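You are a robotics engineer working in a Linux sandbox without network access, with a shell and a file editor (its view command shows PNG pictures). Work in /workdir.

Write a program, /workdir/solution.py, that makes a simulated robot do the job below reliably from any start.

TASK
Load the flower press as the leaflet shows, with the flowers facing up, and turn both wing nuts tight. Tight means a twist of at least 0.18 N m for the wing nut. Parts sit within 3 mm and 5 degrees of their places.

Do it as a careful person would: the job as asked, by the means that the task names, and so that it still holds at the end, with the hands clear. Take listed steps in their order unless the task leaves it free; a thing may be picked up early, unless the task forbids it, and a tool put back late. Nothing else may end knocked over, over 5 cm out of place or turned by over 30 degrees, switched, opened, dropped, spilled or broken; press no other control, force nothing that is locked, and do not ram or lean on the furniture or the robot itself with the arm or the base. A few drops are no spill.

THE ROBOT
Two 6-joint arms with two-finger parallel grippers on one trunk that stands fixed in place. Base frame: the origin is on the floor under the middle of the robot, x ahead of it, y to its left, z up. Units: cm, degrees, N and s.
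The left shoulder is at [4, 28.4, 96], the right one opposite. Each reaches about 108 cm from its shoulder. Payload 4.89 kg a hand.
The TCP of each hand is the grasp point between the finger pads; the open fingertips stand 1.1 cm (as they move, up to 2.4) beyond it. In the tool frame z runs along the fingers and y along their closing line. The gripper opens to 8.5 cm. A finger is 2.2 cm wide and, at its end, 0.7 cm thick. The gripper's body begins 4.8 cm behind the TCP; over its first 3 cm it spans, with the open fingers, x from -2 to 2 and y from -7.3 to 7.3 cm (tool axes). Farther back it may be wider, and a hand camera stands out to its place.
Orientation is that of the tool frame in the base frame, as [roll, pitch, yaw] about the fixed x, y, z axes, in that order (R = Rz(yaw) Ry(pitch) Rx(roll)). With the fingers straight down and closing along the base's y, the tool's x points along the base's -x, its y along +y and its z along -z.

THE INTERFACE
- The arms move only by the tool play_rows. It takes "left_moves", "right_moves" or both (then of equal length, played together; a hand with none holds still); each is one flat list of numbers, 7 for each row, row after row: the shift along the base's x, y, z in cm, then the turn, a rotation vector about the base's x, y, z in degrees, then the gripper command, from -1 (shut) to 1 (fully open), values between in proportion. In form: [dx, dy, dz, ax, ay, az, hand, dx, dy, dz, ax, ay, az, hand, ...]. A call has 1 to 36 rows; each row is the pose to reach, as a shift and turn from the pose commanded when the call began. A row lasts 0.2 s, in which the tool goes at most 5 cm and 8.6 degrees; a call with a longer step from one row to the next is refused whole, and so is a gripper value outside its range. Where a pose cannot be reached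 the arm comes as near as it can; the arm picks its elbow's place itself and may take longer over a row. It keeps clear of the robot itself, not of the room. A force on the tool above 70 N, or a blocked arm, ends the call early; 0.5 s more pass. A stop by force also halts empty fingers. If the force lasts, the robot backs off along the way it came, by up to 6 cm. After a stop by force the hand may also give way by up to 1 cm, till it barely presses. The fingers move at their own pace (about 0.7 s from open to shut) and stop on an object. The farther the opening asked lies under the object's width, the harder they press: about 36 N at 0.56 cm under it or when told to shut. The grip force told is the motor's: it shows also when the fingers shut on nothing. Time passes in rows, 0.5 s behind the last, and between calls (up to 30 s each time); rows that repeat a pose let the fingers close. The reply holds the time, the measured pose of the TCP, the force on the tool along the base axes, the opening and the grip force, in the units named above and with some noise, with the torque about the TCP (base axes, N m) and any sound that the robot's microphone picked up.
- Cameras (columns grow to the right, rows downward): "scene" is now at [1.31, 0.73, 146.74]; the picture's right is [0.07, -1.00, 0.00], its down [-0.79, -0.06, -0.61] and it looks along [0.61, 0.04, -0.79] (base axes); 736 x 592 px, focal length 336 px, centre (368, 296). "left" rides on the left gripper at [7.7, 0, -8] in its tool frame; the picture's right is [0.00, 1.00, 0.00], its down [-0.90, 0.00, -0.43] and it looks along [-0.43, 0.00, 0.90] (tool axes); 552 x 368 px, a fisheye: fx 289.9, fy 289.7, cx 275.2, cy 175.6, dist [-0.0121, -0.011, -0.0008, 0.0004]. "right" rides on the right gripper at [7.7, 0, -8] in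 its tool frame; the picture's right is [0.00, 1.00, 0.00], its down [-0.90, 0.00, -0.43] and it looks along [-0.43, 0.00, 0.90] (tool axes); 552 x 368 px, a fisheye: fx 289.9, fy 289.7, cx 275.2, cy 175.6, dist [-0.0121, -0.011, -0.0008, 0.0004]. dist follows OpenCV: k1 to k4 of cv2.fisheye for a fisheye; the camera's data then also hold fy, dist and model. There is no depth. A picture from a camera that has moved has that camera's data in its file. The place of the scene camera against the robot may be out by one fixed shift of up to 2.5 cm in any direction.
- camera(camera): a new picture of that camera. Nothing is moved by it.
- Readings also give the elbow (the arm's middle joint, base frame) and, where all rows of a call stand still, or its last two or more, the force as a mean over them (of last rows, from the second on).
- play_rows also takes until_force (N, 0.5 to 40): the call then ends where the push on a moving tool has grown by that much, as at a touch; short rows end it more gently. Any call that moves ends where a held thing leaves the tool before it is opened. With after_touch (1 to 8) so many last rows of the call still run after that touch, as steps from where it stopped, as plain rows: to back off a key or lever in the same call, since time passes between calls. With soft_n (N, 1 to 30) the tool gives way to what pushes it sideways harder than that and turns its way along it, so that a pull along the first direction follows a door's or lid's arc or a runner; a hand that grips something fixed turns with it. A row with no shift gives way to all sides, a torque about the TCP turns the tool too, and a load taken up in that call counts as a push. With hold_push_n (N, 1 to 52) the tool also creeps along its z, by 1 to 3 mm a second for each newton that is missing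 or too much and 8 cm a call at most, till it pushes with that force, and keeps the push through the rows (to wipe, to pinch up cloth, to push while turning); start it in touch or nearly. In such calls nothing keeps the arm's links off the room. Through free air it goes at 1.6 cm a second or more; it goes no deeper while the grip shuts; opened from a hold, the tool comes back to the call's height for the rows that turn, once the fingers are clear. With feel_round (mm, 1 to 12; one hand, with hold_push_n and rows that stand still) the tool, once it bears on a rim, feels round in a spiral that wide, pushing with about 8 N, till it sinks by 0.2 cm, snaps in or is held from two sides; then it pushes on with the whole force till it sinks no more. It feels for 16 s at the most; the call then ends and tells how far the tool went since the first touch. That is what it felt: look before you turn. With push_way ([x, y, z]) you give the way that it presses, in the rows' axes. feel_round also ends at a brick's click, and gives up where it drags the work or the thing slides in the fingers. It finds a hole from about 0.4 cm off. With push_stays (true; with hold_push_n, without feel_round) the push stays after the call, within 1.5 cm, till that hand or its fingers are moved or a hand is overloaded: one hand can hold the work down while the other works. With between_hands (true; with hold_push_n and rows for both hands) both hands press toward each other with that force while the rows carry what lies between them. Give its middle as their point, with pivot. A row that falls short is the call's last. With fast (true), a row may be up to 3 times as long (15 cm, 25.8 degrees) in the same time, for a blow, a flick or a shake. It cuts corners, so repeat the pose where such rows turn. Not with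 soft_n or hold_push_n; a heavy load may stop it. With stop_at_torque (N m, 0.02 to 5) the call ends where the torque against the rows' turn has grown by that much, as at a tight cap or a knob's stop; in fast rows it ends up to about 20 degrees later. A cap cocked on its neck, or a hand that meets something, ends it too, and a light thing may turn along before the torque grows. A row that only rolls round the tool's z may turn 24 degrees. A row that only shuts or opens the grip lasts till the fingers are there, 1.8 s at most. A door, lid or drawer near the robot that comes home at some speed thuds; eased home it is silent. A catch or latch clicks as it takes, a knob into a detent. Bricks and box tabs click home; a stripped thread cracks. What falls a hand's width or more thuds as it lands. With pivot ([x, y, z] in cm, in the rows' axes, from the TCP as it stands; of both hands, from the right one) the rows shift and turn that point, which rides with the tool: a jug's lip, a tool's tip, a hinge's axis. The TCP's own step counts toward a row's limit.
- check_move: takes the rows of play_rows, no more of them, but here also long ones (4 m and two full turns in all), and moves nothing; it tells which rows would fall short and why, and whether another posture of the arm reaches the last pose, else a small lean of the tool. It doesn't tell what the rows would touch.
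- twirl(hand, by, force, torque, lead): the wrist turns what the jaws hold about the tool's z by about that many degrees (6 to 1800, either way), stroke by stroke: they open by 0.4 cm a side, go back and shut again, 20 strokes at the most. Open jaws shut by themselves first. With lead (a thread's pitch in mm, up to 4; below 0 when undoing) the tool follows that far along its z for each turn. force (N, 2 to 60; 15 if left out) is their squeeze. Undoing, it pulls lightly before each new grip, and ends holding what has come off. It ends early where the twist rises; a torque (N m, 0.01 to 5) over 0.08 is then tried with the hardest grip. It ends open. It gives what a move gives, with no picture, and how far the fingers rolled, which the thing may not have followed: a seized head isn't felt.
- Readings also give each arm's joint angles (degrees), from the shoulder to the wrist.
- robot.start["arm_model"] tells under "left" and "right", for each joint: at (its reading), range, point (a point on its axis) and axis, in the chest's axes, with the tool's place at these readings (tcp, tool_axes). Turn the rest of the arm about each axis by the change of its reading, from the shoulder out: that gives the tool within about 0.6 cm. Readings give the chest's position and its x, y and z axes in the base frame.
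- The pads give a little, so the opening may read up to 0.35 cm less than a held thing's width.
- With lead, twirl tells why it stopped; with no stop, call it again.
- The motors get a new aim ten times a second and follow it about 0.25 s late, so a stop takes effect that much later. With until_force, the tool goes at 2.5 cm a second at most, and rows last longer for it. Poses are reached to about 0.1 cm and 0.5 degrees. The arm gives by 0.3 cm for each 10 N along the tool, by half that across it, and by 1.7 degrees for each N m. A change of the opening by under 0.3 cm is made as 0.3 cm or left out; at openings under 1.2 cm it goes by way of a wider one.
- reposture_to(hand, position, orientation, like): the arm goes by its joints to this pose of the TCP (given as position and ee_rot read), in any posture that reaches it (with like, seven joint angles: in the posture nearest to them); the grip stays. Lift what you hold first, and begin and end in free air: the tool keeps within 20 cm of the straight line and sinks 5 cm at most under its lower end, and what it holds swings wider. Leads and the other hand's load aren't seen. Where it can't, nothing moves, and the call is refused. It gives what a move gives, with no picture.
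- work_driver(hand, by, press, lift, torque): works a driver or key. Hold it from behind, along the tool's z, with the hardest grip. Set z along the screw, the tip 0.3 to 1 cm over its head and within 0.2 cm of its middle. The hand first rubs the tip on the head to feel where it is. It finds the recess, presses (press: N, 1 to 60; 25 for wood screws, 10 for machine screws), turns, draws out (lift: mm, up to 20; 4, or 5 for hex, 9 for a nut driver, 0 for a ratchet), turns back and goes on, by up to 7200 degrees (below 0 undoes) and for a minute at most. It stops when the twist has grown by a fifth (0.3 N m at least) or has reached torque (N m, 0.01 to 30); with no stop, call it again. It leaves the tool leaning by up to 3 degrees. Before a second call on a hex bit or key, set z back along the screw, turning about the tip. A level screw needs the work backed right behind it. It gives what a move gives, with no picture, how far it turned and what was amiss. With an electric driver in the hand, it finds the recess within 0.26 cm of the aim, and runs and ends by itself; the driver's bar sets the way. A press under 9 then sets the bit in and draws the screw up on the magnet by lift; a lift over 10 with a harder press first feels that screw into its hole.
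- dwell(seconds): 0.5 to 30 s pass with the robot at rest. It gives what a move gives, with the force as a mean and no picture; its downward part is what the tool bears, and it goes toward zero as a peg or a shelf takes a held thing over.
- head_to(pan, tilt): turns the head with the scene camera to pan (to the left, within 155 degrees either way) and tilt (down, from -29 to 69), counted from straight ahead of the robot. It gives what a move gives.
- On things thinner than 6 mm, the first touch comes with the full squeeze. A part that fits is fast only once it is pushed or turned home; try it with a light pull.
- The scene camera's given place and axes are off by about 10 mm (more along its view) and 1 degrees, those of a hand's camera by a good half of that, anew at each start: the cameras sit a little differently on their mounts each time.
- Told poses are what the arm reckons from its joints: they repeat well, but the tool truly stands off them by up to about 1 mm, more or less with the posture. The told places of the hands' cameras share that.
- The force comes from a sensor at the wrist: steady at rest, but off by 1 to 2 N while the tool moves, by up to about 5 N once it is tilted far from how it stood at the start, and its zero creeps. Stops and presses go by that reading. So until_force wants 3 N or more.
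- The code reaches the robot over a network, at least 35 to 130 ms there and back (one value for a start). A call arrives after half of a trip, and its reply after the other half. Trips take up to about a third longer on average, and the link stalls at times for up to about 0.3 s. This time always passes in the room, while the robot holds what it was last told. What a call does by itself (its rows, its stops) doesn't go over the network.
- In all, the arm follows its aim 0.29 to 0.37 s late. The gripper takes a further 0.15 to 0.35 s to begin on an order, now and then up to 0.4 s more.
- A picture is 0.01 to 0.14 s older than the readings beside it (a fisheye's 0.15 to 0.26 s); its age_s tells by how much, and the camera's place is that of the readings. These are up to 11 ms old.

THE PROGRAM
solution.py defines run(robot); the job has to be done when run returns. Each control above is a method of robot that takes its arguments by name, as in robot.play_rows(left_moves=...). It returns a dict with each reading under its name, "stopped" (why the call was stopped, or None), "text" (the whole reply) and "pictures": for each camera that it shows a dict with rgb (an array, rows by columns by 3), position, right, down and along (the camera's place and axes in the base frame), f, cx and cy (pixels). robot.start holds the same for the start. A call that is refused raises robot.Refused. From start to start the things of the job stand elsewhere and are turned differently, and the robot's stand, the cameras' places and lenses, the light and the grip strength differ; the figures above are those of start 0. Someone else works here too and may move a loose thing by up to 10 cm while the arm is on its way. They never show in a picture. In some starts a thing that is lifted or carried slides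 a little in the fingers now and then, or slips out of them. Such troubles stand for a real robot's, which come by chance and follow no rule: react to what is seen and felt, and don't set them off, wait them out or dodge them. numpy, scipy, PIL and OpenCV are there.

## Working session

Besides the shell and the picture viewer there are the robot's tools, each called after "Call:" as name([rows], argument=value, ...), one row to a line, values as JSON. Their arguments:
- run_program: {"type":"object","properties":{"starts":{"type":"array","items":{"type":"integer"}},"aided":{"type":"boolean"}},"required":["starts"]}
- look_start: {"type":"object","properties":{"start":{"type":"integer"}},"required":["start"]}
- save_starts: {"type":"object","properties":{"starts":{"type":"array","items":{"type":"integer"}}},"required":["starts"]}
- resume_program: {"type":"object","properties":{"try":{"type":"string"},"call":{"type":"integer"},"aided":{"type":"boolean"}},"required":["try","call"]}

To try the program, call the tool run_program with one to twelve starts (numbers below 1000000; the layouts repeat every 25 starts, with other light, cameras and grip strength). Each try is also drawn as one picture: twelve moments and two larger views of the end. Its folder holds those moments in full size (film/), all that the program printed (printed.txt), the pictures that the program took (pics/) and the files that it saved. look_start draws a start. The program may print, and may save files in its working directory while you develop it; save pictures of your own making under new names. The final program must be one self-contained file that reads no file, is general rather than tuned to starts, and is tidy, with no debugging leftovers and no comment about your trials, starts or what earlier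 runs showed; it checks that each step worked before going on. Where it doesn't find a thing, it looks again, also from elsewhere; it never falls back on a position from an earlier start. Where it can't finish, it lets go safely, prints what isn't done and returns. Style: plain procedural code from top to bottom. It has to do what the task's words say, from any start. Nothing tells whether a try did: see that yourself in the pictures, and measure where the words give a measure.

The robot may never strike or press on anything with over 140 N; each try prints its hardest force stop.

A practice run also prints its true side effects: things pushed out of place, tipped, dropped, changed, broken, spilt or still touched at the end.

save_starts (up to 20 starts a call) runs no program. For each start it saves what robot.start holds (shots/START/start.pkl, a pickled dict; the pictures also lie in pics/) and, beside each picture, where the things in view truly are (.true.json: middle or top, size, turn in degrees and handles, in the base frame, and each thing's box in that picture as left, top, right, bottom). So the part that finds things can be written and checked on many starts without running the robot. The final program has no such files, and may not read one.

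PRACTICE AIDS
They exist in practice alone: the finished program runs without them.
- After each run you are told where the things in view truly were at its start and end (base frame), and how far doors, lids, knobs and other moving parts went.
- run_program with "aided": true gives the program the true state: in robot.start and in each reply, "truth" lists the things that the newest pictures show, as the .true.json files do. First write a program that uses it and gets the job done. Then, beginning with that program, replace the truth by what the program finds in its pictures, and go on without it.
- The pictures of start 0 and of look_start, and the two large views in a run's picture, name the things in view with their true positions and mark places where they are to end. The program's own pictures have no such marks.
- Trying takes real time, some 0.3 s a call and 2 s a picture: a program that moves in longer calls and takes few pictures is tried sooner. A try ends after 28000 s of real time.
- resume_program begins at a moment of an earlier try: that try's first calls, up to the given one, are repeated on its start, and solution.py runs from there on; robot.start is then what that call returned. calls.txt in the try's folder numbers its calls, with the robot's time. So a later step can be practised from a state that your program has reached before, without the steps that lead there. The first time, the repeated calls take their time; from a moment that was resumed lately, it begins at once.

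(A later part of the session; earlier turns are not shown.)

View /workdir/m.png

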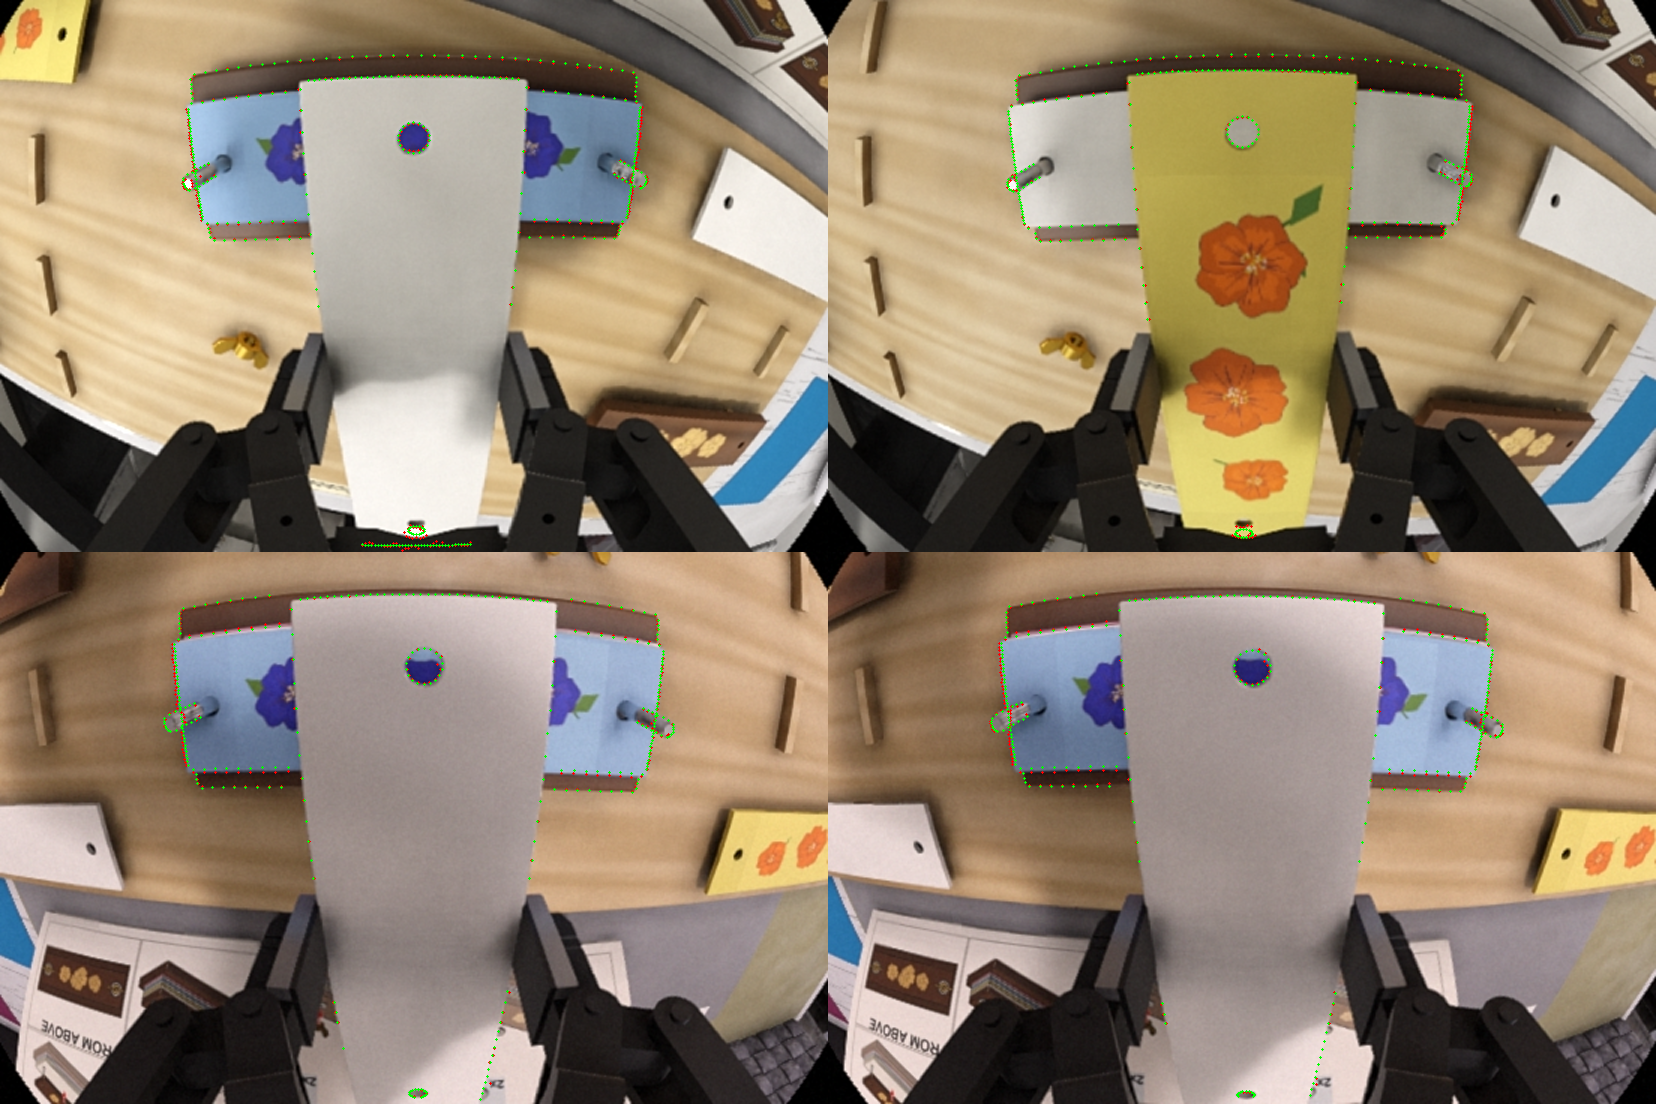

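```bash
cd /workdir && ls && wc -l src/*.py && cat build.sh && ls runs | tail -20
```

```text
__pycache__
build.sh
cal1.py
cal18.npy
cam0.py
col.py
crop.py
dry.py
exp.py
exp2.py
final.py
geo1.py
geo2.py
kin0.py
leaf.py
lib0.py
lib1.py
lib2.py
m.png
m2.png
m3.png
mleft.png
mont.py
mounts.pkl
mright.png
o1.txt
o2.txt
pics
recal.py
resume.py
runs
shots
show.py
solution.py
src
src_v1
start0
t_a.py
t_b.py
t_b2.py
t_b3.py
t_dry.py
t_find.py
t_n.py
t_o.py
t_plan.py
t_s.py
tab.py
x_flat.py
x_last.py
  169 src/a_head.py
  259 src/b_arms.py
  283 src/c_vision.py
  118 src/d_small.py
   80 src/dev.py
  175 src/e_survey.py
  190 src/f_grip.py
  143 src/g_layers.py
  129 src/h_washers.py
  248 src/i_nuts.py
   65 src/z_run.py
 1859 total
#!/bin/bash
# build.sh [final] [extra]
cd /workdir; cat src/[a-z]_*.py > final.py
if [ "$1" = final ]; then cp final.py solution.py; else cat final.py src/dev.py $1 > solution.py; fi
python -m pyflakes final.py 2>/dev/null; python -m py_compile solution.py; wc -l final.py
019_start18
020_start18
021_start18
022_start18
023_start18
024_start18
025_start18
026_start18
027_start1
027_start18
028_start0
029_start0
030_start0
031_start0
032_start100
032_start102
032_start103
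032_start105
032_start106
032_start110
```

```bash
cd /workdir && cat src/a_head.py src/b_arms.py src/c_vision.py
```

```text
"""Loads the flower press as its leaflet shows and turns both wing nuts tight.

Lengths are in cm, angles in degrees. A pose is a 4 x 4 matrix in the base frame.
A part's frame stands in the middle of its underside, with x along its length.
"""
from contextlib import suppress
from itertools import product
from types import SimpleNamespace

import cv2
import numpy as np
from numpy.linalg import inv, norm
from scipy.optimize import minimize
from scipy.spatial.transform import Rotation

HANDS = ("left", "right")
X, Y, Z = np.eye(3)

# The kit. The leaflet's order of layers, from the base up.
ORDER = ("pink", "plain", "blue", "plain", "yellow", "plain", "plate")
BOARD = np.array([76.0, 34.0])
RAIL, RAIL_X = np.array([0.8, 4.4, 1.0]), 5.5
BASE = np.array([19.8, 8.0, 1.8])
BOLT_X, BOLT_TOP, BOLT_RADIUS, HOLE_RADIUS = 8.0, 6.3, 0.29, 0.37
BLOTTER = np.array([19.0, 5.4, 0.4])
PLATE = np.array([19.0, 5.4, 1.2])
WASHER = np.array([2.2, 2.2, 0.2])
NUT, PITCH = np.array([3.6, 1.5, 1.9]), 0.1
HUB_RADIUS, HUB_FLATS, HUB_HEIGHT = 0.75, 1.39, 0.9
WING = np.array([(0.7, 0.25), (1.6, 0.75), (1.8, 1.4), (1.45, 1.87), (1.05, 1.8), (0.6, 0.9)])
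WING_THICK, WING_WIDTH = 0.28, 1.0
SIDES = (-1, 1)

# The twist to tighten to, in N m: well above the 0.18 asked, and below what would turn the whole press.
TIGHT = 0.35

# How each part differs from the board's wood in log brightness, red/green and green/blue.
TINTS = {"plain": (0.47, -0.15, -0.25), "pink": (0.29, 0.07, -0.33), "blue": (0.30, -0.35, -0.50),
         "yellow": (0.30, -0.05, 0.40), "plate": (-0.50, 0.17, 0.01)}

# The hand, in the tool frame.
CAMERA = np.array([7.7, 0.0, -8.0])
HAND_BALLS = np.array([(0, 4.6, -6.3, 2.4), (0, -4.6, -6.3, 2.4), (0, 0, -9.5, 4.0), (0, 0, -15, 4.5),
                       (0, 0, -24, 6.5), (7.9, 0, -9.0, 2.6), (5.0, 0, -11.0, 2.0)])
FULL_OPEN = 8.5
GIVE = 0.03  # cm for each newton along the tool

# What the program knows as it goes.
W = SimpleNamespace()


class Trouble(Exception):
    """A step did not work out."""


# ---------------------------------------------------------------- geometry

def shift(vector):
    pose = np.eye(4)
    pose[:3, 3] = vector
    return pose


def twist(vector):
    """The turn given by a rotation vector."""
    pose = np.eye(4)
    pose[:3, :3] = cv2.Rodrigues(np.radians(np.asarray(vector, float)))[0]
    return pose


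def nudge(six):
    return shift(six[:3]) @ twist(six[3:6])


def turn_of(pose):
    return Rotation.from_matrix(pose[:3, :3]).as_rotvec(degrees=True)


def place(pose):
    return pose[:3, 3]


def axes(pose):
    return shift(-place(pose)) @ pose


def carried(pose, points):
    return np.asarray(points, float) @ pose[:3, :3].T + place(pose)


def yaw_of(pose):
    return np.degrees(np.arctan2(pose[1, 0], pose[0, 0]))


def tilt_of(pose):
    """The angle between a pose's z axis and the vertical."""
    return np.degrees(np.arccos(min(1.0, abs(pose[2, 2]))))


def level(position, yaw=0.0):
    return shift(position) @ twist(Z * yaw)


def down(yaw, tilt=0.0, lean=0.0):
    """Fingers down, camera looking toward yaw; tilt points them forward, lean to the side."""
    return twist(Z * yaw) @ twist(-Y * tilt) @ twist(X * lean) @ twist(Y * 180)


def sind(angle):
    return np.sin(np.radians(angle))


def cosd(angle):
    return np.cos(np.radians(angle))


def ring(count):
    angles = np.arange(count) * 360 / count
    return np.stack([cosd(angles), sind(angles), 0 * angles], -1)


def about(point, angle):
    """The turn about the vertical through a point."""
    return level(point, angle) @ shift(-np.asarray(point))


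def cheapest(options):
    return min(options, key=lambda option: option[0])


def size_of(kind):
    return {"plate": PLATE, "washer": WASHER, "nut": NUT}.get(kind, BLOTTER)


def nut_pieces():
    """The corners of the nut's eight-sided hub and of its two wings."""
    hub = np.vstack([HUB_RADIUS * ring(8), HUB_RADIUS * ring(8) + Z * HUB_HEIGHT])
    return [hub] + [np.array([(side * x, y * WING_THICK / 2, z) for x, z in WING for y in SIDES]) for side in SIDES]


def shape_of(kind):
    """Points that span a part."""
    if kind == "nut":
        return np.vstack(nut_pieces())
    return np.array(list(product(np.linspace(-0.5, 0.5, 9), (-0.5, 0, 0.5), (0, 1)))) * size_of(kind)


def box(pose, size):
    """A box standing on a pose, as its middle pose and half sizes."""
    return pose @ shift(Z * size[2] / 2), np.asarray(size, float) / 2


def gaps(points, boxes):
    """Each point's distance to the nearest box."""
    local = [np.abs((points - place(pose)) @ pose[:3, :3]) - half for pose, half in boxes]
    return norm(np.maximum(local, 0), axis=-1).min(0)


def screened(eye, sights, boxes):
    """Whether each sight line, from the eye to eye + sight, runs through a box."""
    hit = np.zeros(sights.shape[:-1], bool)
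    for pose, half in boxes:
        start, step = (eye - place(pose)) @ pose[:3, :3], sights @ pose[:3, :3] + 1e-9
        one, other = (-half - start) / step, (half - start) / step
        enter, leave = np.minimum(one, other).max(-1), np.maximum(one, other).min(-1)
        hit |= (enter < leave) & (enter < 1) & (leave > 0)
    return hit


# ---------------------------------------------------------------- the arms

def learn_arm(hand):
    model = W.robot.start["arm_model"][hand]
    points, across = np.array(model["point"]), np.array(model["axis"][1])
    to_tool, tool_z = np.array(model["tcp"]) - points[5], np.array(model["tool_axes"])[:, 2]
    return SimpleNamespace(
        side=1 if hand == "left" else -1,
        root=np.array(W.robot.start["chest position"]) + points[0],
        upper=norm(np.cross(points[3] - points[1], across)),
        fore=norm(np.cross(points[4] - points[3], across)),
        aside=abs((points[5] - points[0]) @ across),
        link=norm(np.cross(to_tool, tool_z)), hand=to_tool @ tool_z,
        limits=np.array(model["range"])[[0, 1, 3, 4, 5, 6]])


def other(hand):
    return HANDS[1 - HANDS.index(hand)]


def posture(hand, pose):
    """The six joint angles for a pose and the place of the forearm's end, or None."""
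    arm, along = W.arm[hand], pose[:3, 2]
    wrist = place(pose) - arm.hand * along - arm.root
    radius = norm(wrist[:2])
    if radius < arm.aside + 1:
        return None
    swing = np.arctan2(wrist[1], wrist[0]) + arm.side * np.arcsin(arm.aside / radius)
    out = np.array([np.cos(swing), np.sin(swing), 0])
    across = np.array([-out[1], out[0], 0])
    link = ((along @ out) * Z - along[2] * out) / (np.hypot(along @ out, along[2]) + 1e-9)
    end = wrist - arm.link * link
    far, high = end @ out, end[2]
    bend = (far ** 2 + high ** 2 - arm.upper ** 2 - arm.fore ** 2) / (2 * arm.upper * arm.fore)
    if abs(bend) > 1:
        return None
    elbow = np.arccos(bend)
    shoulder = np.arctan2(far, high) - np.arctan2(arm.fore * np.sin(elbow), arm.upper + arm.fore * bend)
    angles = [-arm.side * swing, shoulder, elbow, shoulder + elbow + np.arctan2(link[2], link @ out),
              np.arccos(-arm.side * across @ along),
              np.arctan2(-arm.side * link @ pose[:3, 1], -link @ pose[:3, 0])]
    return np.degrees(angles), arm.root + end


def tip(width):
    """How far the fingertips stand beyond the TCP at an opening."""
    return 1.1 + 0.935 * (np.sqrt(5.715 ** 2 - (width / 2 - 0.49) ** 2) - 4.30)


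def fingers(width):
    """Points on the fingers and their links at an opening, in the tool frame."""
    profile = ((1.1, 0.0, 0.0), (1.1, 0.7, 0.0), (1.1, 1.1, 1.2), (1.1, 1.4, 2.6), (1.9, 3.0, 4.6))
    return np.array([(along * half, side * (width / 2 + out), tip(width) - back)
                     for (half, out, back), along, side in product(profile, (-1, 0, 1), SIDES)])


def load(hand):
    """Points on what a hand holds, in the tool frame."""
    if W.held is None or hand != W.worker:
        return np.zeros((0, 3))
    return carried(W.held.grip, shape_of(W.held.kind))


def strain(hand, pose, margin=1.0):
    """Zero for an easy pose, more near the arm's limits, infinite where it can't or mustn't go."""
    found = posture(hand, pose)
    if found is None:
        return np.inf
    angles, forearm_end = found
    limits = W.arm[hand].limits
    spare = np.minimum(angles - limits[:, 0], limits[:, 1] - angles)
    balls = np.vstack([carried(pose, HAND_BALLS[:, :3]), forearm_end])
    room = (gaps(balls, W.obstacles) - np.append(HAND_BALLS[:, 3], 7.0)).min()
    apart = norm((balls - W.arm[other(hand)].root)[:, :2], axis=1).min()
    elbow_in = sind(angles[0]) * sind(min(angles[1], 0))
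    leeway = min(spare.min() - 2, (spare[2] - 5) / 2, (angles[1] + 36) / 4, (0.35 - elbow_in) / 0.04, (apart - 35) / 3)
    if leeway < margin or room < 0.2 + 0.3 * max(margin, 0):
        return np.inf
    return (max(0, 28 - spare[2]) / 10 + max(0, 12 - spare[5]) / 10 + max(0, abs(angles[0]) - 55) / 15
            + max(0, 2.5 - room) + max(0, 50 - apart) / 6)


def strain_at(hand, pose, rise=7.0):
    """The strain of working at a pose and of coming down to it."""
    return strain(hand, pose) + strain(hand, shift(Z * rise) @ pose)


def swing_and_yaw(pose):
    axis = np.cross(-Z, pose[:3, 2])
    swing = axis / (norm(axis) + 1e-12) * np.degrees(np.arctan2(norm(axis), -pose[2, 2]))
    return swing, yaw_of(twist(-swing) @ pose @ twist(Y * 180))


def line(start, goal, step=4.0, long_way=False):
    """The rows of a straight move, turning the short or the long way round."""
    (swing0, yaw0), (swing1, yaw1) = swing_and_yaw(start), swing_and_yaw(goal)
    spin = (yaw1 - yaw0 + 180) % 360 - 180
    spin -= np.copysign(360, spin) * long_way
    path = place(goal) - place(start)
    count = int(max(norm(path) / step, (abs(spin) + norm(swing1 - swing0)) / 8)) + 1
    return [shift(place(start) + f * path) @ twist(swing0 + f * (swing1 - swing0)) @ down(yaw0 + f * spin)
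            for f in np.arange(1, count + 1) / count]


def passable(hand, rows, parts, margin):
    """Whether the arm can follow the rows and keep the given points of the hand clear."""
    points = np.array([carried(row, parts) for row in rows])
    points = np.vstack([points, (points[1:] + points[:-1]) / 2]).reshape(-1, 3)
    if gaps(points, W.obstacles).min() < 1.0 or any(np.isinf(strain(hand, row, margin)) for row in rows):
        return False
    wrists = [posture(hand, row)[0][5] for row in rows]
    return np.abs(np.diff(wrists)).max(initial=0) < 90


def crossing(hand, start, goal, parts, margin):
    """Rows that go up, across and down to a pose, or None; a long way leads over all that may stand on the board."""
    far = norm((place(goal) - place(start))[:2]) > 14
    for height in W.top + np.roll([0, 6, 10, 13, 17, 22, 30, 38], -2 * far):
        one, two = (shift(Z * max(0, height - end[2, 3])) @ end for end in (start, goal))
        for long_way in (False, True):
            across = line(one, two, long_way=long_way)
            if passable(hand, [one] + across, parts, margin):
                return line(start, one) + across + line(two, goal)
    return None


def yaw_ahead(hand, target):
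    return np.degrees(np.arctan2(*(target - W.arm[hand].root)[1::-1]))


def route(hand, goal, width):
    """Rows to a pose, straight across or else by way of easy poses nearer to the shoulder."""
    start = W.aim[hand]
    parts = np.vstack([fingers(width), fingers(W.width[hand]), load(hand)])
    hubs = [level(W.arm[hand].root, yaw_ahead(hand, place(end))) @ shift((50, 0, 6)) @ down(0) for end in (start, goal)]
    for margin, stops in product((0, -4), ([], hubs[:1], hubs[1:], hubs)):
        poses = [start, *stops, goal]
        legs = [crossing(hand, one, two, parts, margin) for one, two in zip(poses, poses[1:])]
        if all(legs):
            return sum(legs, [])
    raise Trouble(f"the {hand} arm has no way there")


def measured(hand):
    pose = shift(W.reply[hand + "_position"])
    pose[:3, :3] = Rotation.from_euler("xyz", W.reply[hand + "_ee_rot"], degrees=True).as_matrix()
    return pose


def opening(hand):
    return W.reply[hand + "_gripper_width"]


def play(hand, rows, width=None, rest=2, **options):
    """Leads the hand through the rows. True where a touch or twist that was asked for ended it."""
    if width is not None:
        W.width[hand] = width
    grip = np.clip(2 * W.width[hand] / FULL_OPEN - 1, -1, 1)
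    rows = rows + rows[-1:] * rest
    while rows:
        start, numbers, count = W.aim[hand], [], 0
        for row in rows[:36]:
            spin = turn_of(row @ inv(start))
            if norm(spin) > 160:
                break
            numbers += [*(place(row) - place(start)), *spin, grip]
            count += 1
        try:
            W.reply = W.robot.play_rows(**{hand + "_moves": [float(n) for n in numbers]}, **options)
        except W.robot.Refused as refusal:
            raise Trouble(f"a move was refused: {refusal}") from None
        W.aim[hand], rows = rows[count - 1], rows[count:]
        if "hold_push_n" in options:
            creep = Z * (measured(hand)[2, 3] - GIVE * options["hold_push_n"] - W.aim[hand][2, 3])
            W.aim[hand], *rows = [shift(creep) @ row for row in [W.aim[hand]] + rows]
        stopped, short = W.reply["stopped"], "out of reach" in W.reply["text"]
        if stopped or short:
            W.aim[hand] = measured(hand)
            if stopped and "asked" in stopped:
                return True
            raise Trouble(stopped or f"the {hand} arm fell short")
    return False


def move(hand, goal, width=None, step=4.0, **options):
    return play(hand, line(W.aim[hand], goal, step), width, **options)


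def lift(hand, height, **options):
    return move(hand, shift(Z * height) @ W.aim[hand], **options)


def set_opening(hand, width):
    play(hand, [W.aim[hand]], width, rest=3)


def settle(hand, goal):
    """Moves to a pose in free air and takes out what the arm is off by."""
    move(hand, goal)
    for _ in range(3):
        now = measured(hand)
        miss, spin = place(goal) - place(now), turn_of(goal @ inv(now))
        if np.abs(miss).max() < 0.06 and abs(spin[2]) < 0.25 and norm(spin) < 0.8:
            break
        gain = 1.0 if norm(miss) > 0.2 else 0.7
        W.aim[hand] = shift(place(goal) - gain * miss) @ twist(-gain * spin) @ axes(goal)
        move(hand, goal)


def park(hand):
    home = shift(W.arm[hand].root + (38, 22 * W.arm[hand].side, 20)) @ down(40 * W.arm[hand].side)
    if norm(place(W.aim[hand]) - place(home)) > 1:
        play(hand, route(hand, home, W.width[hand]))


def travel(hand, goal, width=None):
    """Takes the hand to a pose in free air, with the other arm out of the way."""
    park(other(hand))
    W.worker = hand
    if norm(place(measured(hand)) - place(W.aim[hand])) > 0.25:
        W.aim[hand] = measured(hand)
    play(hand, route(hand, goal, W.width[hand] if width is None else width), width)


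def loose(*kinds):
    return [thing for thing in W.loose if thing.kind in kinds]


def forget(thing):
    W.loose = [one for one in W.loose if one is not thing]
< truncated lines 400-403 >
..._height():
    return BASE[2] + sum(size_of(kind)[2] for kind in W.stack)


def bolt(side, height):
    """The point on a bolt's axis at a height above the board."""
    return carried(W.base, (side * BOLT_X, 0, height))


def things_on_board(but=None):
    """Boxes for the press, the racks' rails, the washers' pegs and the loose parts."""
    boxes = [box(W.base, BASE), box(W.base, (*BLOTTER[:2], stack_height()))]
    boxes += [box(shift(bolt(side, 0)), (0.6, 0.6, BOLT_TOP)) for side in SIDES]
    boxes += [box(shift(bolt(side, BOLT_TOP - 1)), (NUT[0], NUT[0], NUT[2] + 1)) for side in W.nuts]
    boxes += [box(rack @ shift((side * RAIL_X, 0, -RAIL[2])), RAIL) for rack in W.racks for side in SIDES]
    boxes += [box(shift(peg), (1.2, 1.2, 1.2)) for peg in W.pegs]
    return boxes + [box(thing.pose, size_of(thing.kind)) for thing in W.loose if thing is not but]


def survey_obstacles():
    """What the arms keep clear of: the table, the leaflet and basket behind the board, and what is on it."""
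    slope = W.board @ shift((0, 19.3, -1)) @ twist(-X * 28.5)
    W.obstacles = [box(W.board @ shift(-Z * 20), (300, 300, 20)), box(slope @ shift(Y * 20), (110, 40, 32)),
                   box(W.board @ shift(Y * 49), (110, 40, 38))] + things_on_board()


# ---------------------------------------------------------------- pictures

def project(view, points):
    local = (np.asarray(points, float) - place(view.pose)) @ view.pose[:3, :3]
    radius = np.hypot(local[..., 0], local[..., 1]) + 1e-12
    angle = np.arctan2(radius, local[..., 2])
    bent = angle * np.polyval(view.lens, angle * angle)
    return view.centre + view.focal * local[..., :2] * (bent / radius)[..., None]


def sight_lines(view, pixels):
    flat = (pixels - view.centre) / view.focal
    angle = bent = norm(flat, axis=-1, keepdims=True) + 1e-12
    for _ in range(6):
        angle = bent / np.polyval(view.lens, angle * angle)
    return np.concatenate([flat * np.sin(angle) / bent, np.cos(angle)], -1) @ view.pose[:3, :3].T


def pick_pixels(image, pixels):
    spots = pixels.astype(np.float32).reshape(-1, pixels.shape[-2], 2)
    values = cv2.remap(image, spots[..., 0], spots[..., 1], cv2.INTER_LINEAR, borderValue=(np.nan,) * 3)
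    return values.reshape(*pixels.shape[:-1], *image.shape[2:])


def sample(view, points):
    return pick_pixels(view.tint, project(view, points))


def top_view(view, centre, radius, pitch):
    """The picture laid out on a level square around a point, and the points of that square."""
    steps = np.arange(-int(radius / pitch), int(radius / pitch) + 1) * pitch
    points = centre + steps[None, :, None] * X + steps[:, None, None] * Y
    return sample(view, points), points


def hand_boxes(tool, width):
    """What hides the view: palm, fingers and their links."""
    boxes = [(tool @ shift(-Z * 9.4), np.array([3.0, 7.0, 3.0]))]
    for side in (-1, 1):
        boxes += [(tool @ shift((0, side * (width / 2 + 0.65), tip(width) - 2.2)), np.array([1.25, 0.75, 2.3])),
                  (tool @ shift((0, side * (width / 2 + 1.6), tip(width) - 5.4)), np.array([1.9, 1.7, 2.3])),
                  (tool @ shift((0, side * (width / 4 + 3.0), tip(width) - 7.0)), np.array([1.9, 2.8, 1.7]))]
    return boxes


def make_view(picture, hand):
    """A hand's picture as log brightness, red/green and green/blue, blank where the hand hides it."""
    told = shift(carried(measured(hand), CAMERA))
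    frame = np.array([picture["right"], picture["down"], picture["along"]]).T
    told[:3, :3] = Rotation.from_matrix(frame).as_matrix()
    red, green, blue = np.log(picture["rgb"].astype(np.float32) + 6).transpose(2, 0, 1)
    view = SimpleNamespace(
        hand=hand, told=told, pose=told @ nudge(W.mount[hand]), tool=measured(hand), covers=[],
        focal=np.array([picture["f"], picture["fy"]]), centre=np.array([picture["cx"], picture["cy"]]),
        lens=[*picture["dist"][::-1], 1.0], tint=np.dstack([(red + green + blue) / 3, red - green, green - blue]))
    pixels = np.dstack(np.meshgrid(np.arange(red.shape[1]), np.arange(red.shape[0])))[::2, ::2]
    hidden = screened(place(view.pose), 30 * sight_lines(view, pixels), hand_boxes(view.tool, opening(hand)))
    view.tint[cv2.resize(hidden.astype(np.uint8), red.shape[::-1]) > 0] = np.nan
    return view


def look(hand):
    return make_view(W.robot.camera(camera=hand)["pictures"][hand], hand)


def vantage(hand, target, height, yaws, ahead=12.0, tilts=(0, -12, 12, -24, 24, 34)):
    """The easiest pose that has the camera that high over a target, which lies that far ahead of the fingers' line."""
    best = np.inf, None
    for tilt, lean, (rank, yaw) in product(tilts, (0, -12, 12), enumerate(yaws)):
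        cost = abs(tilt - tilts[0]) / 8 + abs(lean) / 6 + rank / 20
        if cost >= best[0]:
            continue
        pose = down(yaw, tilt, lean)
        sight = carried(pose, (-sind(ahead), 0, cosd(ahead)))
        pose = shift(target + sight * height / sight[2] - carried(pose, CAMERA)) @ pose
        parts = carried(pose, np.vstack([fingers(0.0), fingers(FULL_OPEN), load(hand)]))
        if gaps(parts, W.obstacles).min() > 1.2:
            best = cheapest([best, (cost + strain(hand, pose), pose)])
    return best


def yaws_from(hand):
    """All headings, the nearest to the hand's present one first."""
    return swing_and_yaw(W.aim[hand])[1] + np.array([0, 30, -30, 60, -60, 90, -90, 120, -120, 150, -150, 180])


def look_at(hand, target, height, yaws=None, width=None, **how):
    """Takes a picture of a target from about that high, or from higher where the hand has no room."""
    for rise in (0, 3, 7):
        cost, pose = vantage(hand, target, height + rise, yaws_from(hand) if yaws is None else yaws, **how)
        if np.isfinite(cost):
            travel(hand, pose, width)
            return look(hand)
    raise Trouble(f"the {hand} camera can't get there")


def look_round(hand, target, yaw, turns):
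    """Close pictures of a small thing from several sides."""
    views = []
    for turn in turns:
        with suppress(Trouble):
            views.append(look_at(hand, target, 14, yaw + turn + np.array([0, 25, -25, 50, -50]), FULL_OPEN, ahead=27))
    if len(views) < 2:
        raise Trouble(f"the {hand} camera can't get round it")
    return views


def nearer_hand(target):
    return min(HANDS, key=lambda hand: vantage(hand, target, 22, yaws_from(hand))[0] + 0.5 * (hand != W.worker))


# ---------------------------------------------------------------- outlines

def box_outline(size, eye):
    """Points on a box's silhouette from an eye in its frame, with their outward and running directions."""
    rows = []
    for axis, sign in product((0, 1), (-1, 1)):
        outward, running = sign * np.eye(3)[axis], np.eye(3)[1 - axis]
        height = 0.0 if eye @ outward > size[axis] / 2 else size[2]
        half = size[1 - axis] / 2 - 0.2
        for along in np.linspace(-half, half, 36):
            rows.append([outward * size[axis] / 2 + running * along + Z * height, outward, running])
    return np.array(rows)


def circle_outline(centre, radius, count, sign=1):
    return np.stack([centre + radius * ring(count), sign * ring(count), np.cross(Z, ring(count))], 1)


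def base_outline(eye):
    """The base's silhouette and those of its bare bolts."""
    rows = list(box_outline(BASE, eye))
    for foot in (X * side * BOLT_X for side in SIDES if side not in W.nuts):
        away = (foot - eye) * (1, 1, 0) / norm((foot - eye)[:2])
        for side, height in product(SIDES, np.linspace(max(stack_height() + 0.5, 4.3), BOLT_TOP - 0.2, 6)):
            outward = side * np.cross(Z, away)
            rows.append([foot + BOLT_RADIUS * outward + Z * height, outward, Z])
        end = circle_outline(foot + Z * (BOLT_TOP - 0.08), BOLT_RADIUS, 20)
        rows += list(end[end[:, 1] @ away > 0.5])
    return np.array(rows)


def top_outline(eye):
    """The upper edges of the top layer."""
    rows = box_outline(BLOTTER * (1, 1, 0), eye)
    rows[:, 0, 2] = stack_height()
    return rows


def press_outline(eye):
    return np.vstack([base_outline(eye)] + [top_outline(eye)] * bool(W.stack))


def card_outline(kind):
    size = size_of(kind)
    holes = [circle_outline(X * x + Z * size[2], HOLE_RADIUS, 18, -1) for x in (-BOLT_X, BOLT_X)]
    return lambda eye: np.vstack([box_outline(size, eye), *holes])


def washer_outline(eye):
    rim = circle_outline(Z * WASHER[2], WASHER[0] / 2, 48)
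    rim[:, 0, 2] *= rim[:, 1] @ eye < WASHER[0] / 2
    return rim


def crossings(view, pose, outline, reach):
    """Where the picture's edges cross an outline, and how strong they are."""
    model = outline(carried(inv(pose), place(view.pose)))
    points = carried(pose, model[:, 0])
    pixels = project(view, points)
    running = project(view, carried(pose, model[:, 0] + 0.01 * model[:, 2])) - pixels
    outward = project(view, carried(pose, model[:, 0] + 0.01 * model[:, 1])) - pixels
    running /= norm(running, axis=1, keepdims=True)
    normals = running[:, ::-1] * (1, -1)
    normals *= np.sign((normals * outward).sum(1, keepdims=True))
    span = max(2.0, reach * view.focal[0] / norm(place(pose) - place(view.pose)))
    offsets = np.arange(-int(2 * span) - 3, int(2 * span) + 4) / 2
    across = pixels[:, None] + offsets[:, None] * normals[:, None]
    profile = np.mean([pick_pixels(view.tint, across + k * running[:, None]) for k in (-1, 0, 1)], 0)
    steps = norm((profile[:, 4:] - profile[:, :-4]) * (1.0, 1.5, 1.2), axis=-1)
    offsets = offsets[2:-2]
    seen = ~np.isnan(steps).any(1) & ~screened(place(view.pose), points - place(view.pose), view.covers)
    steps = steps[seen]
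    peak = (steps * np.exp(-0.5 * (offsets / span) ** 2))[:, 1:-1].argmax(1) + 1
    before, size, after = (steps[np.arange(len(steps)), peak + k] for k in (-1, 0, 1))
    found = offsets[peak] + 0.5 * np.clip((after - before) / (2 * np.maximum(2 * size - before - after, 1e-4)), -2, 2)
    return SimpleNamespace(points=model[seen, 0], endwise=np.abs(model[seen, 1, 0]) > 0.7, normals=normals[seen],
                           pixels=pixels[seen] + found[:, None] * normals[seen], sizes=size)


def misses(view, pose, edges):
    return ((project(view, carried(pose, edges.points)) - edges.pixels) * edges.normals).sum(1)


def descend(residuals, free, freedom, sizes, scale):
    """Robust least squares, with each unknown held to about its freedom."""
    weights = np.clip(sizes / 0.15, 0, 1)
    for _ in range(4):
        miss = residuals(free)
        slopes = np.array([residuals(free + 1e-3 * unit) - miss for unit in np.eye(len(free))]).T / 1e-3
        trust = weights / (1 + (miss / scale) ** 2)
        free = free - np.linalg.solve(slopes.T @ (trust[:, None] * slopes) + np.diag(freedom ** -2.0),
                                      slopes.T @ (trust * miss) + free / freedom ** 2)
    return free


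def fit(views, pose, outline, freedom, reaches=(0.6, 0.35, 0.2, 0.12), needed=40, apart=False):
    """The pose, near the given one, whose outline lies on the pictures' edges, and the share of it that does.

    With apart, the share is that of the ends or of the sides, whichever is the lower.
    """
    def residuals(trial):
        return trial[6] + np.concatenate([misses(view, pose @ nudge(trial), edge) for view, edge in zip(views, edges)])

    free = np.zeros(7)
    for reach in reaches:
        edges = [crossings(view, pose @ nudge(free), outline, reach) for view in views]
        sizes = np.concatenate([edge.sizes for edge in edges])
        if len(sizes) < needed:
            return pose, 0.0
        free = descend(residuals, free, np.append(freedom, 0.3), sizes, max(0.5, 4 * reach))
    met = (np.abs(residuals(free)) < 1.0 + 0.3 * apart) & (sizes > 0.05)
    endwise = np.concatenate([edge.endwise for edge in edges]) & apart
    return pose @ nudge(free), min(met[group].mean() for group in (endwise, ~endwise) if group.sum() >= 8)


def best_fit(views, guesses, outline, freedom, **how):
    """The best of the fits from several first guesses."""
    best = guesses[0], -1.0
    for guess in guesses:
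        best = max(best, fit(views, guess, outline, freedom, **how), key=lambda found: found[1])
        if best[1] > 0.9:
            break
    return best


def find_oblongs(view, centre, radius, size, least=2.6):
    """Poses of level oblongs of a size whose tops lie at the centre's height, best first."""
    pitch = 0.25
    image, points = top_view(view, centre, radius + size[0] / 2 + 1, pitch)
    middle = (len(image) - 1) / 2
    half_length, half_width = (int(round(side / 2 / pitch)) for side in size[:2])
    near = norm(points - centre, axis=-1) < radius
    found = []
    for yaw in range(0, 180, 3):
        spin = cv2.getRotationMatrix2D((middle, middle), yaw, 1)
        turned = cv2.warpAffine(image, spin, image.shape[:2], borderValue=(np.nan,) * 3)
        sides = []
        for axis, half, window in ((0, half_width, (2 * half_length - 3, 1)), (1, half_length, (1, 2 * half_width - 3))):
            step = np.roll(turned, 2, axis) - np.roll(turned, -2, axis)
            known = cv2.blur(np.isfinite(step[..., 0]).astype(np.float32), window)[..., None]
            step = cv2.blur(np.nan_to_num(step).clip(-0.8, 0.8), window) / np.maximum(known, 0.6)
            sides += [np.roll(step, -half, axis), -np.roll(step, half, axis)]
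        heading = sum(sides) * np.float32((0.3, 1.5, 1.5))
        heading /= np.sqrt(np.einsum("ijk,ijk->ij", heading, heading))[..., None] + 1e-6
        votes = [np.tanh(np.einsum("ijk,ijk->ij", side, heading) / 0.2) for side in sides]
        score = (sum(votes) - np.abs(votes[0] - votes[1])) * near
        for row, column in np.argwhere((score > least) & (score == cv2.dilate(score, np.ones((9, 9), np.uint8)))):
            position = carried(level(centre, yaw), points[row, column] - centre) - Z * size[2]
            found.append((score[row, column], level(position, yaw)))
    best = []
    for _, pose in sorted(found, key=lambda option: -option[0]):
        if all(norm(place(pose) - place(kept)) > 3.0 for kept in best):
            best.append(pose)
    return best


def kind_of(view, pose, size):
    """The kind of layer whose colour, against the wood around, an oblong has."""
    eye = carried(inv(pose), place(view.pose))
    outline = box_outline(size, eye)
    inner = (outline[:, 0] - 0.35 * outline[:, 1]) * (1, 1, 0) + Z * size[2]
    inside, outside = (sample(view, carried(pose, points)) for points in (inner, outline[:, 0] + 0.6 * outline[:, 1]))
    known = np.isfinite(inside + outside).all(1)
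    if known.sum() < 40:
        return None
    stress = np.array([0.3, 1.5, 1.0])
    tint = (np.median(inside[known], 0) - np.median(outside[known], 0)) * stress
    likeness = {kind: tint @ (usual * stress) / norm(tint) / norm(usual * stress) for kind, usual in TINTS.items()}
    kind = max(likeness, key=likeness.get)
    return kind if likeness[kind] > 0.85 and norm(tint) > 0.1 else None
```

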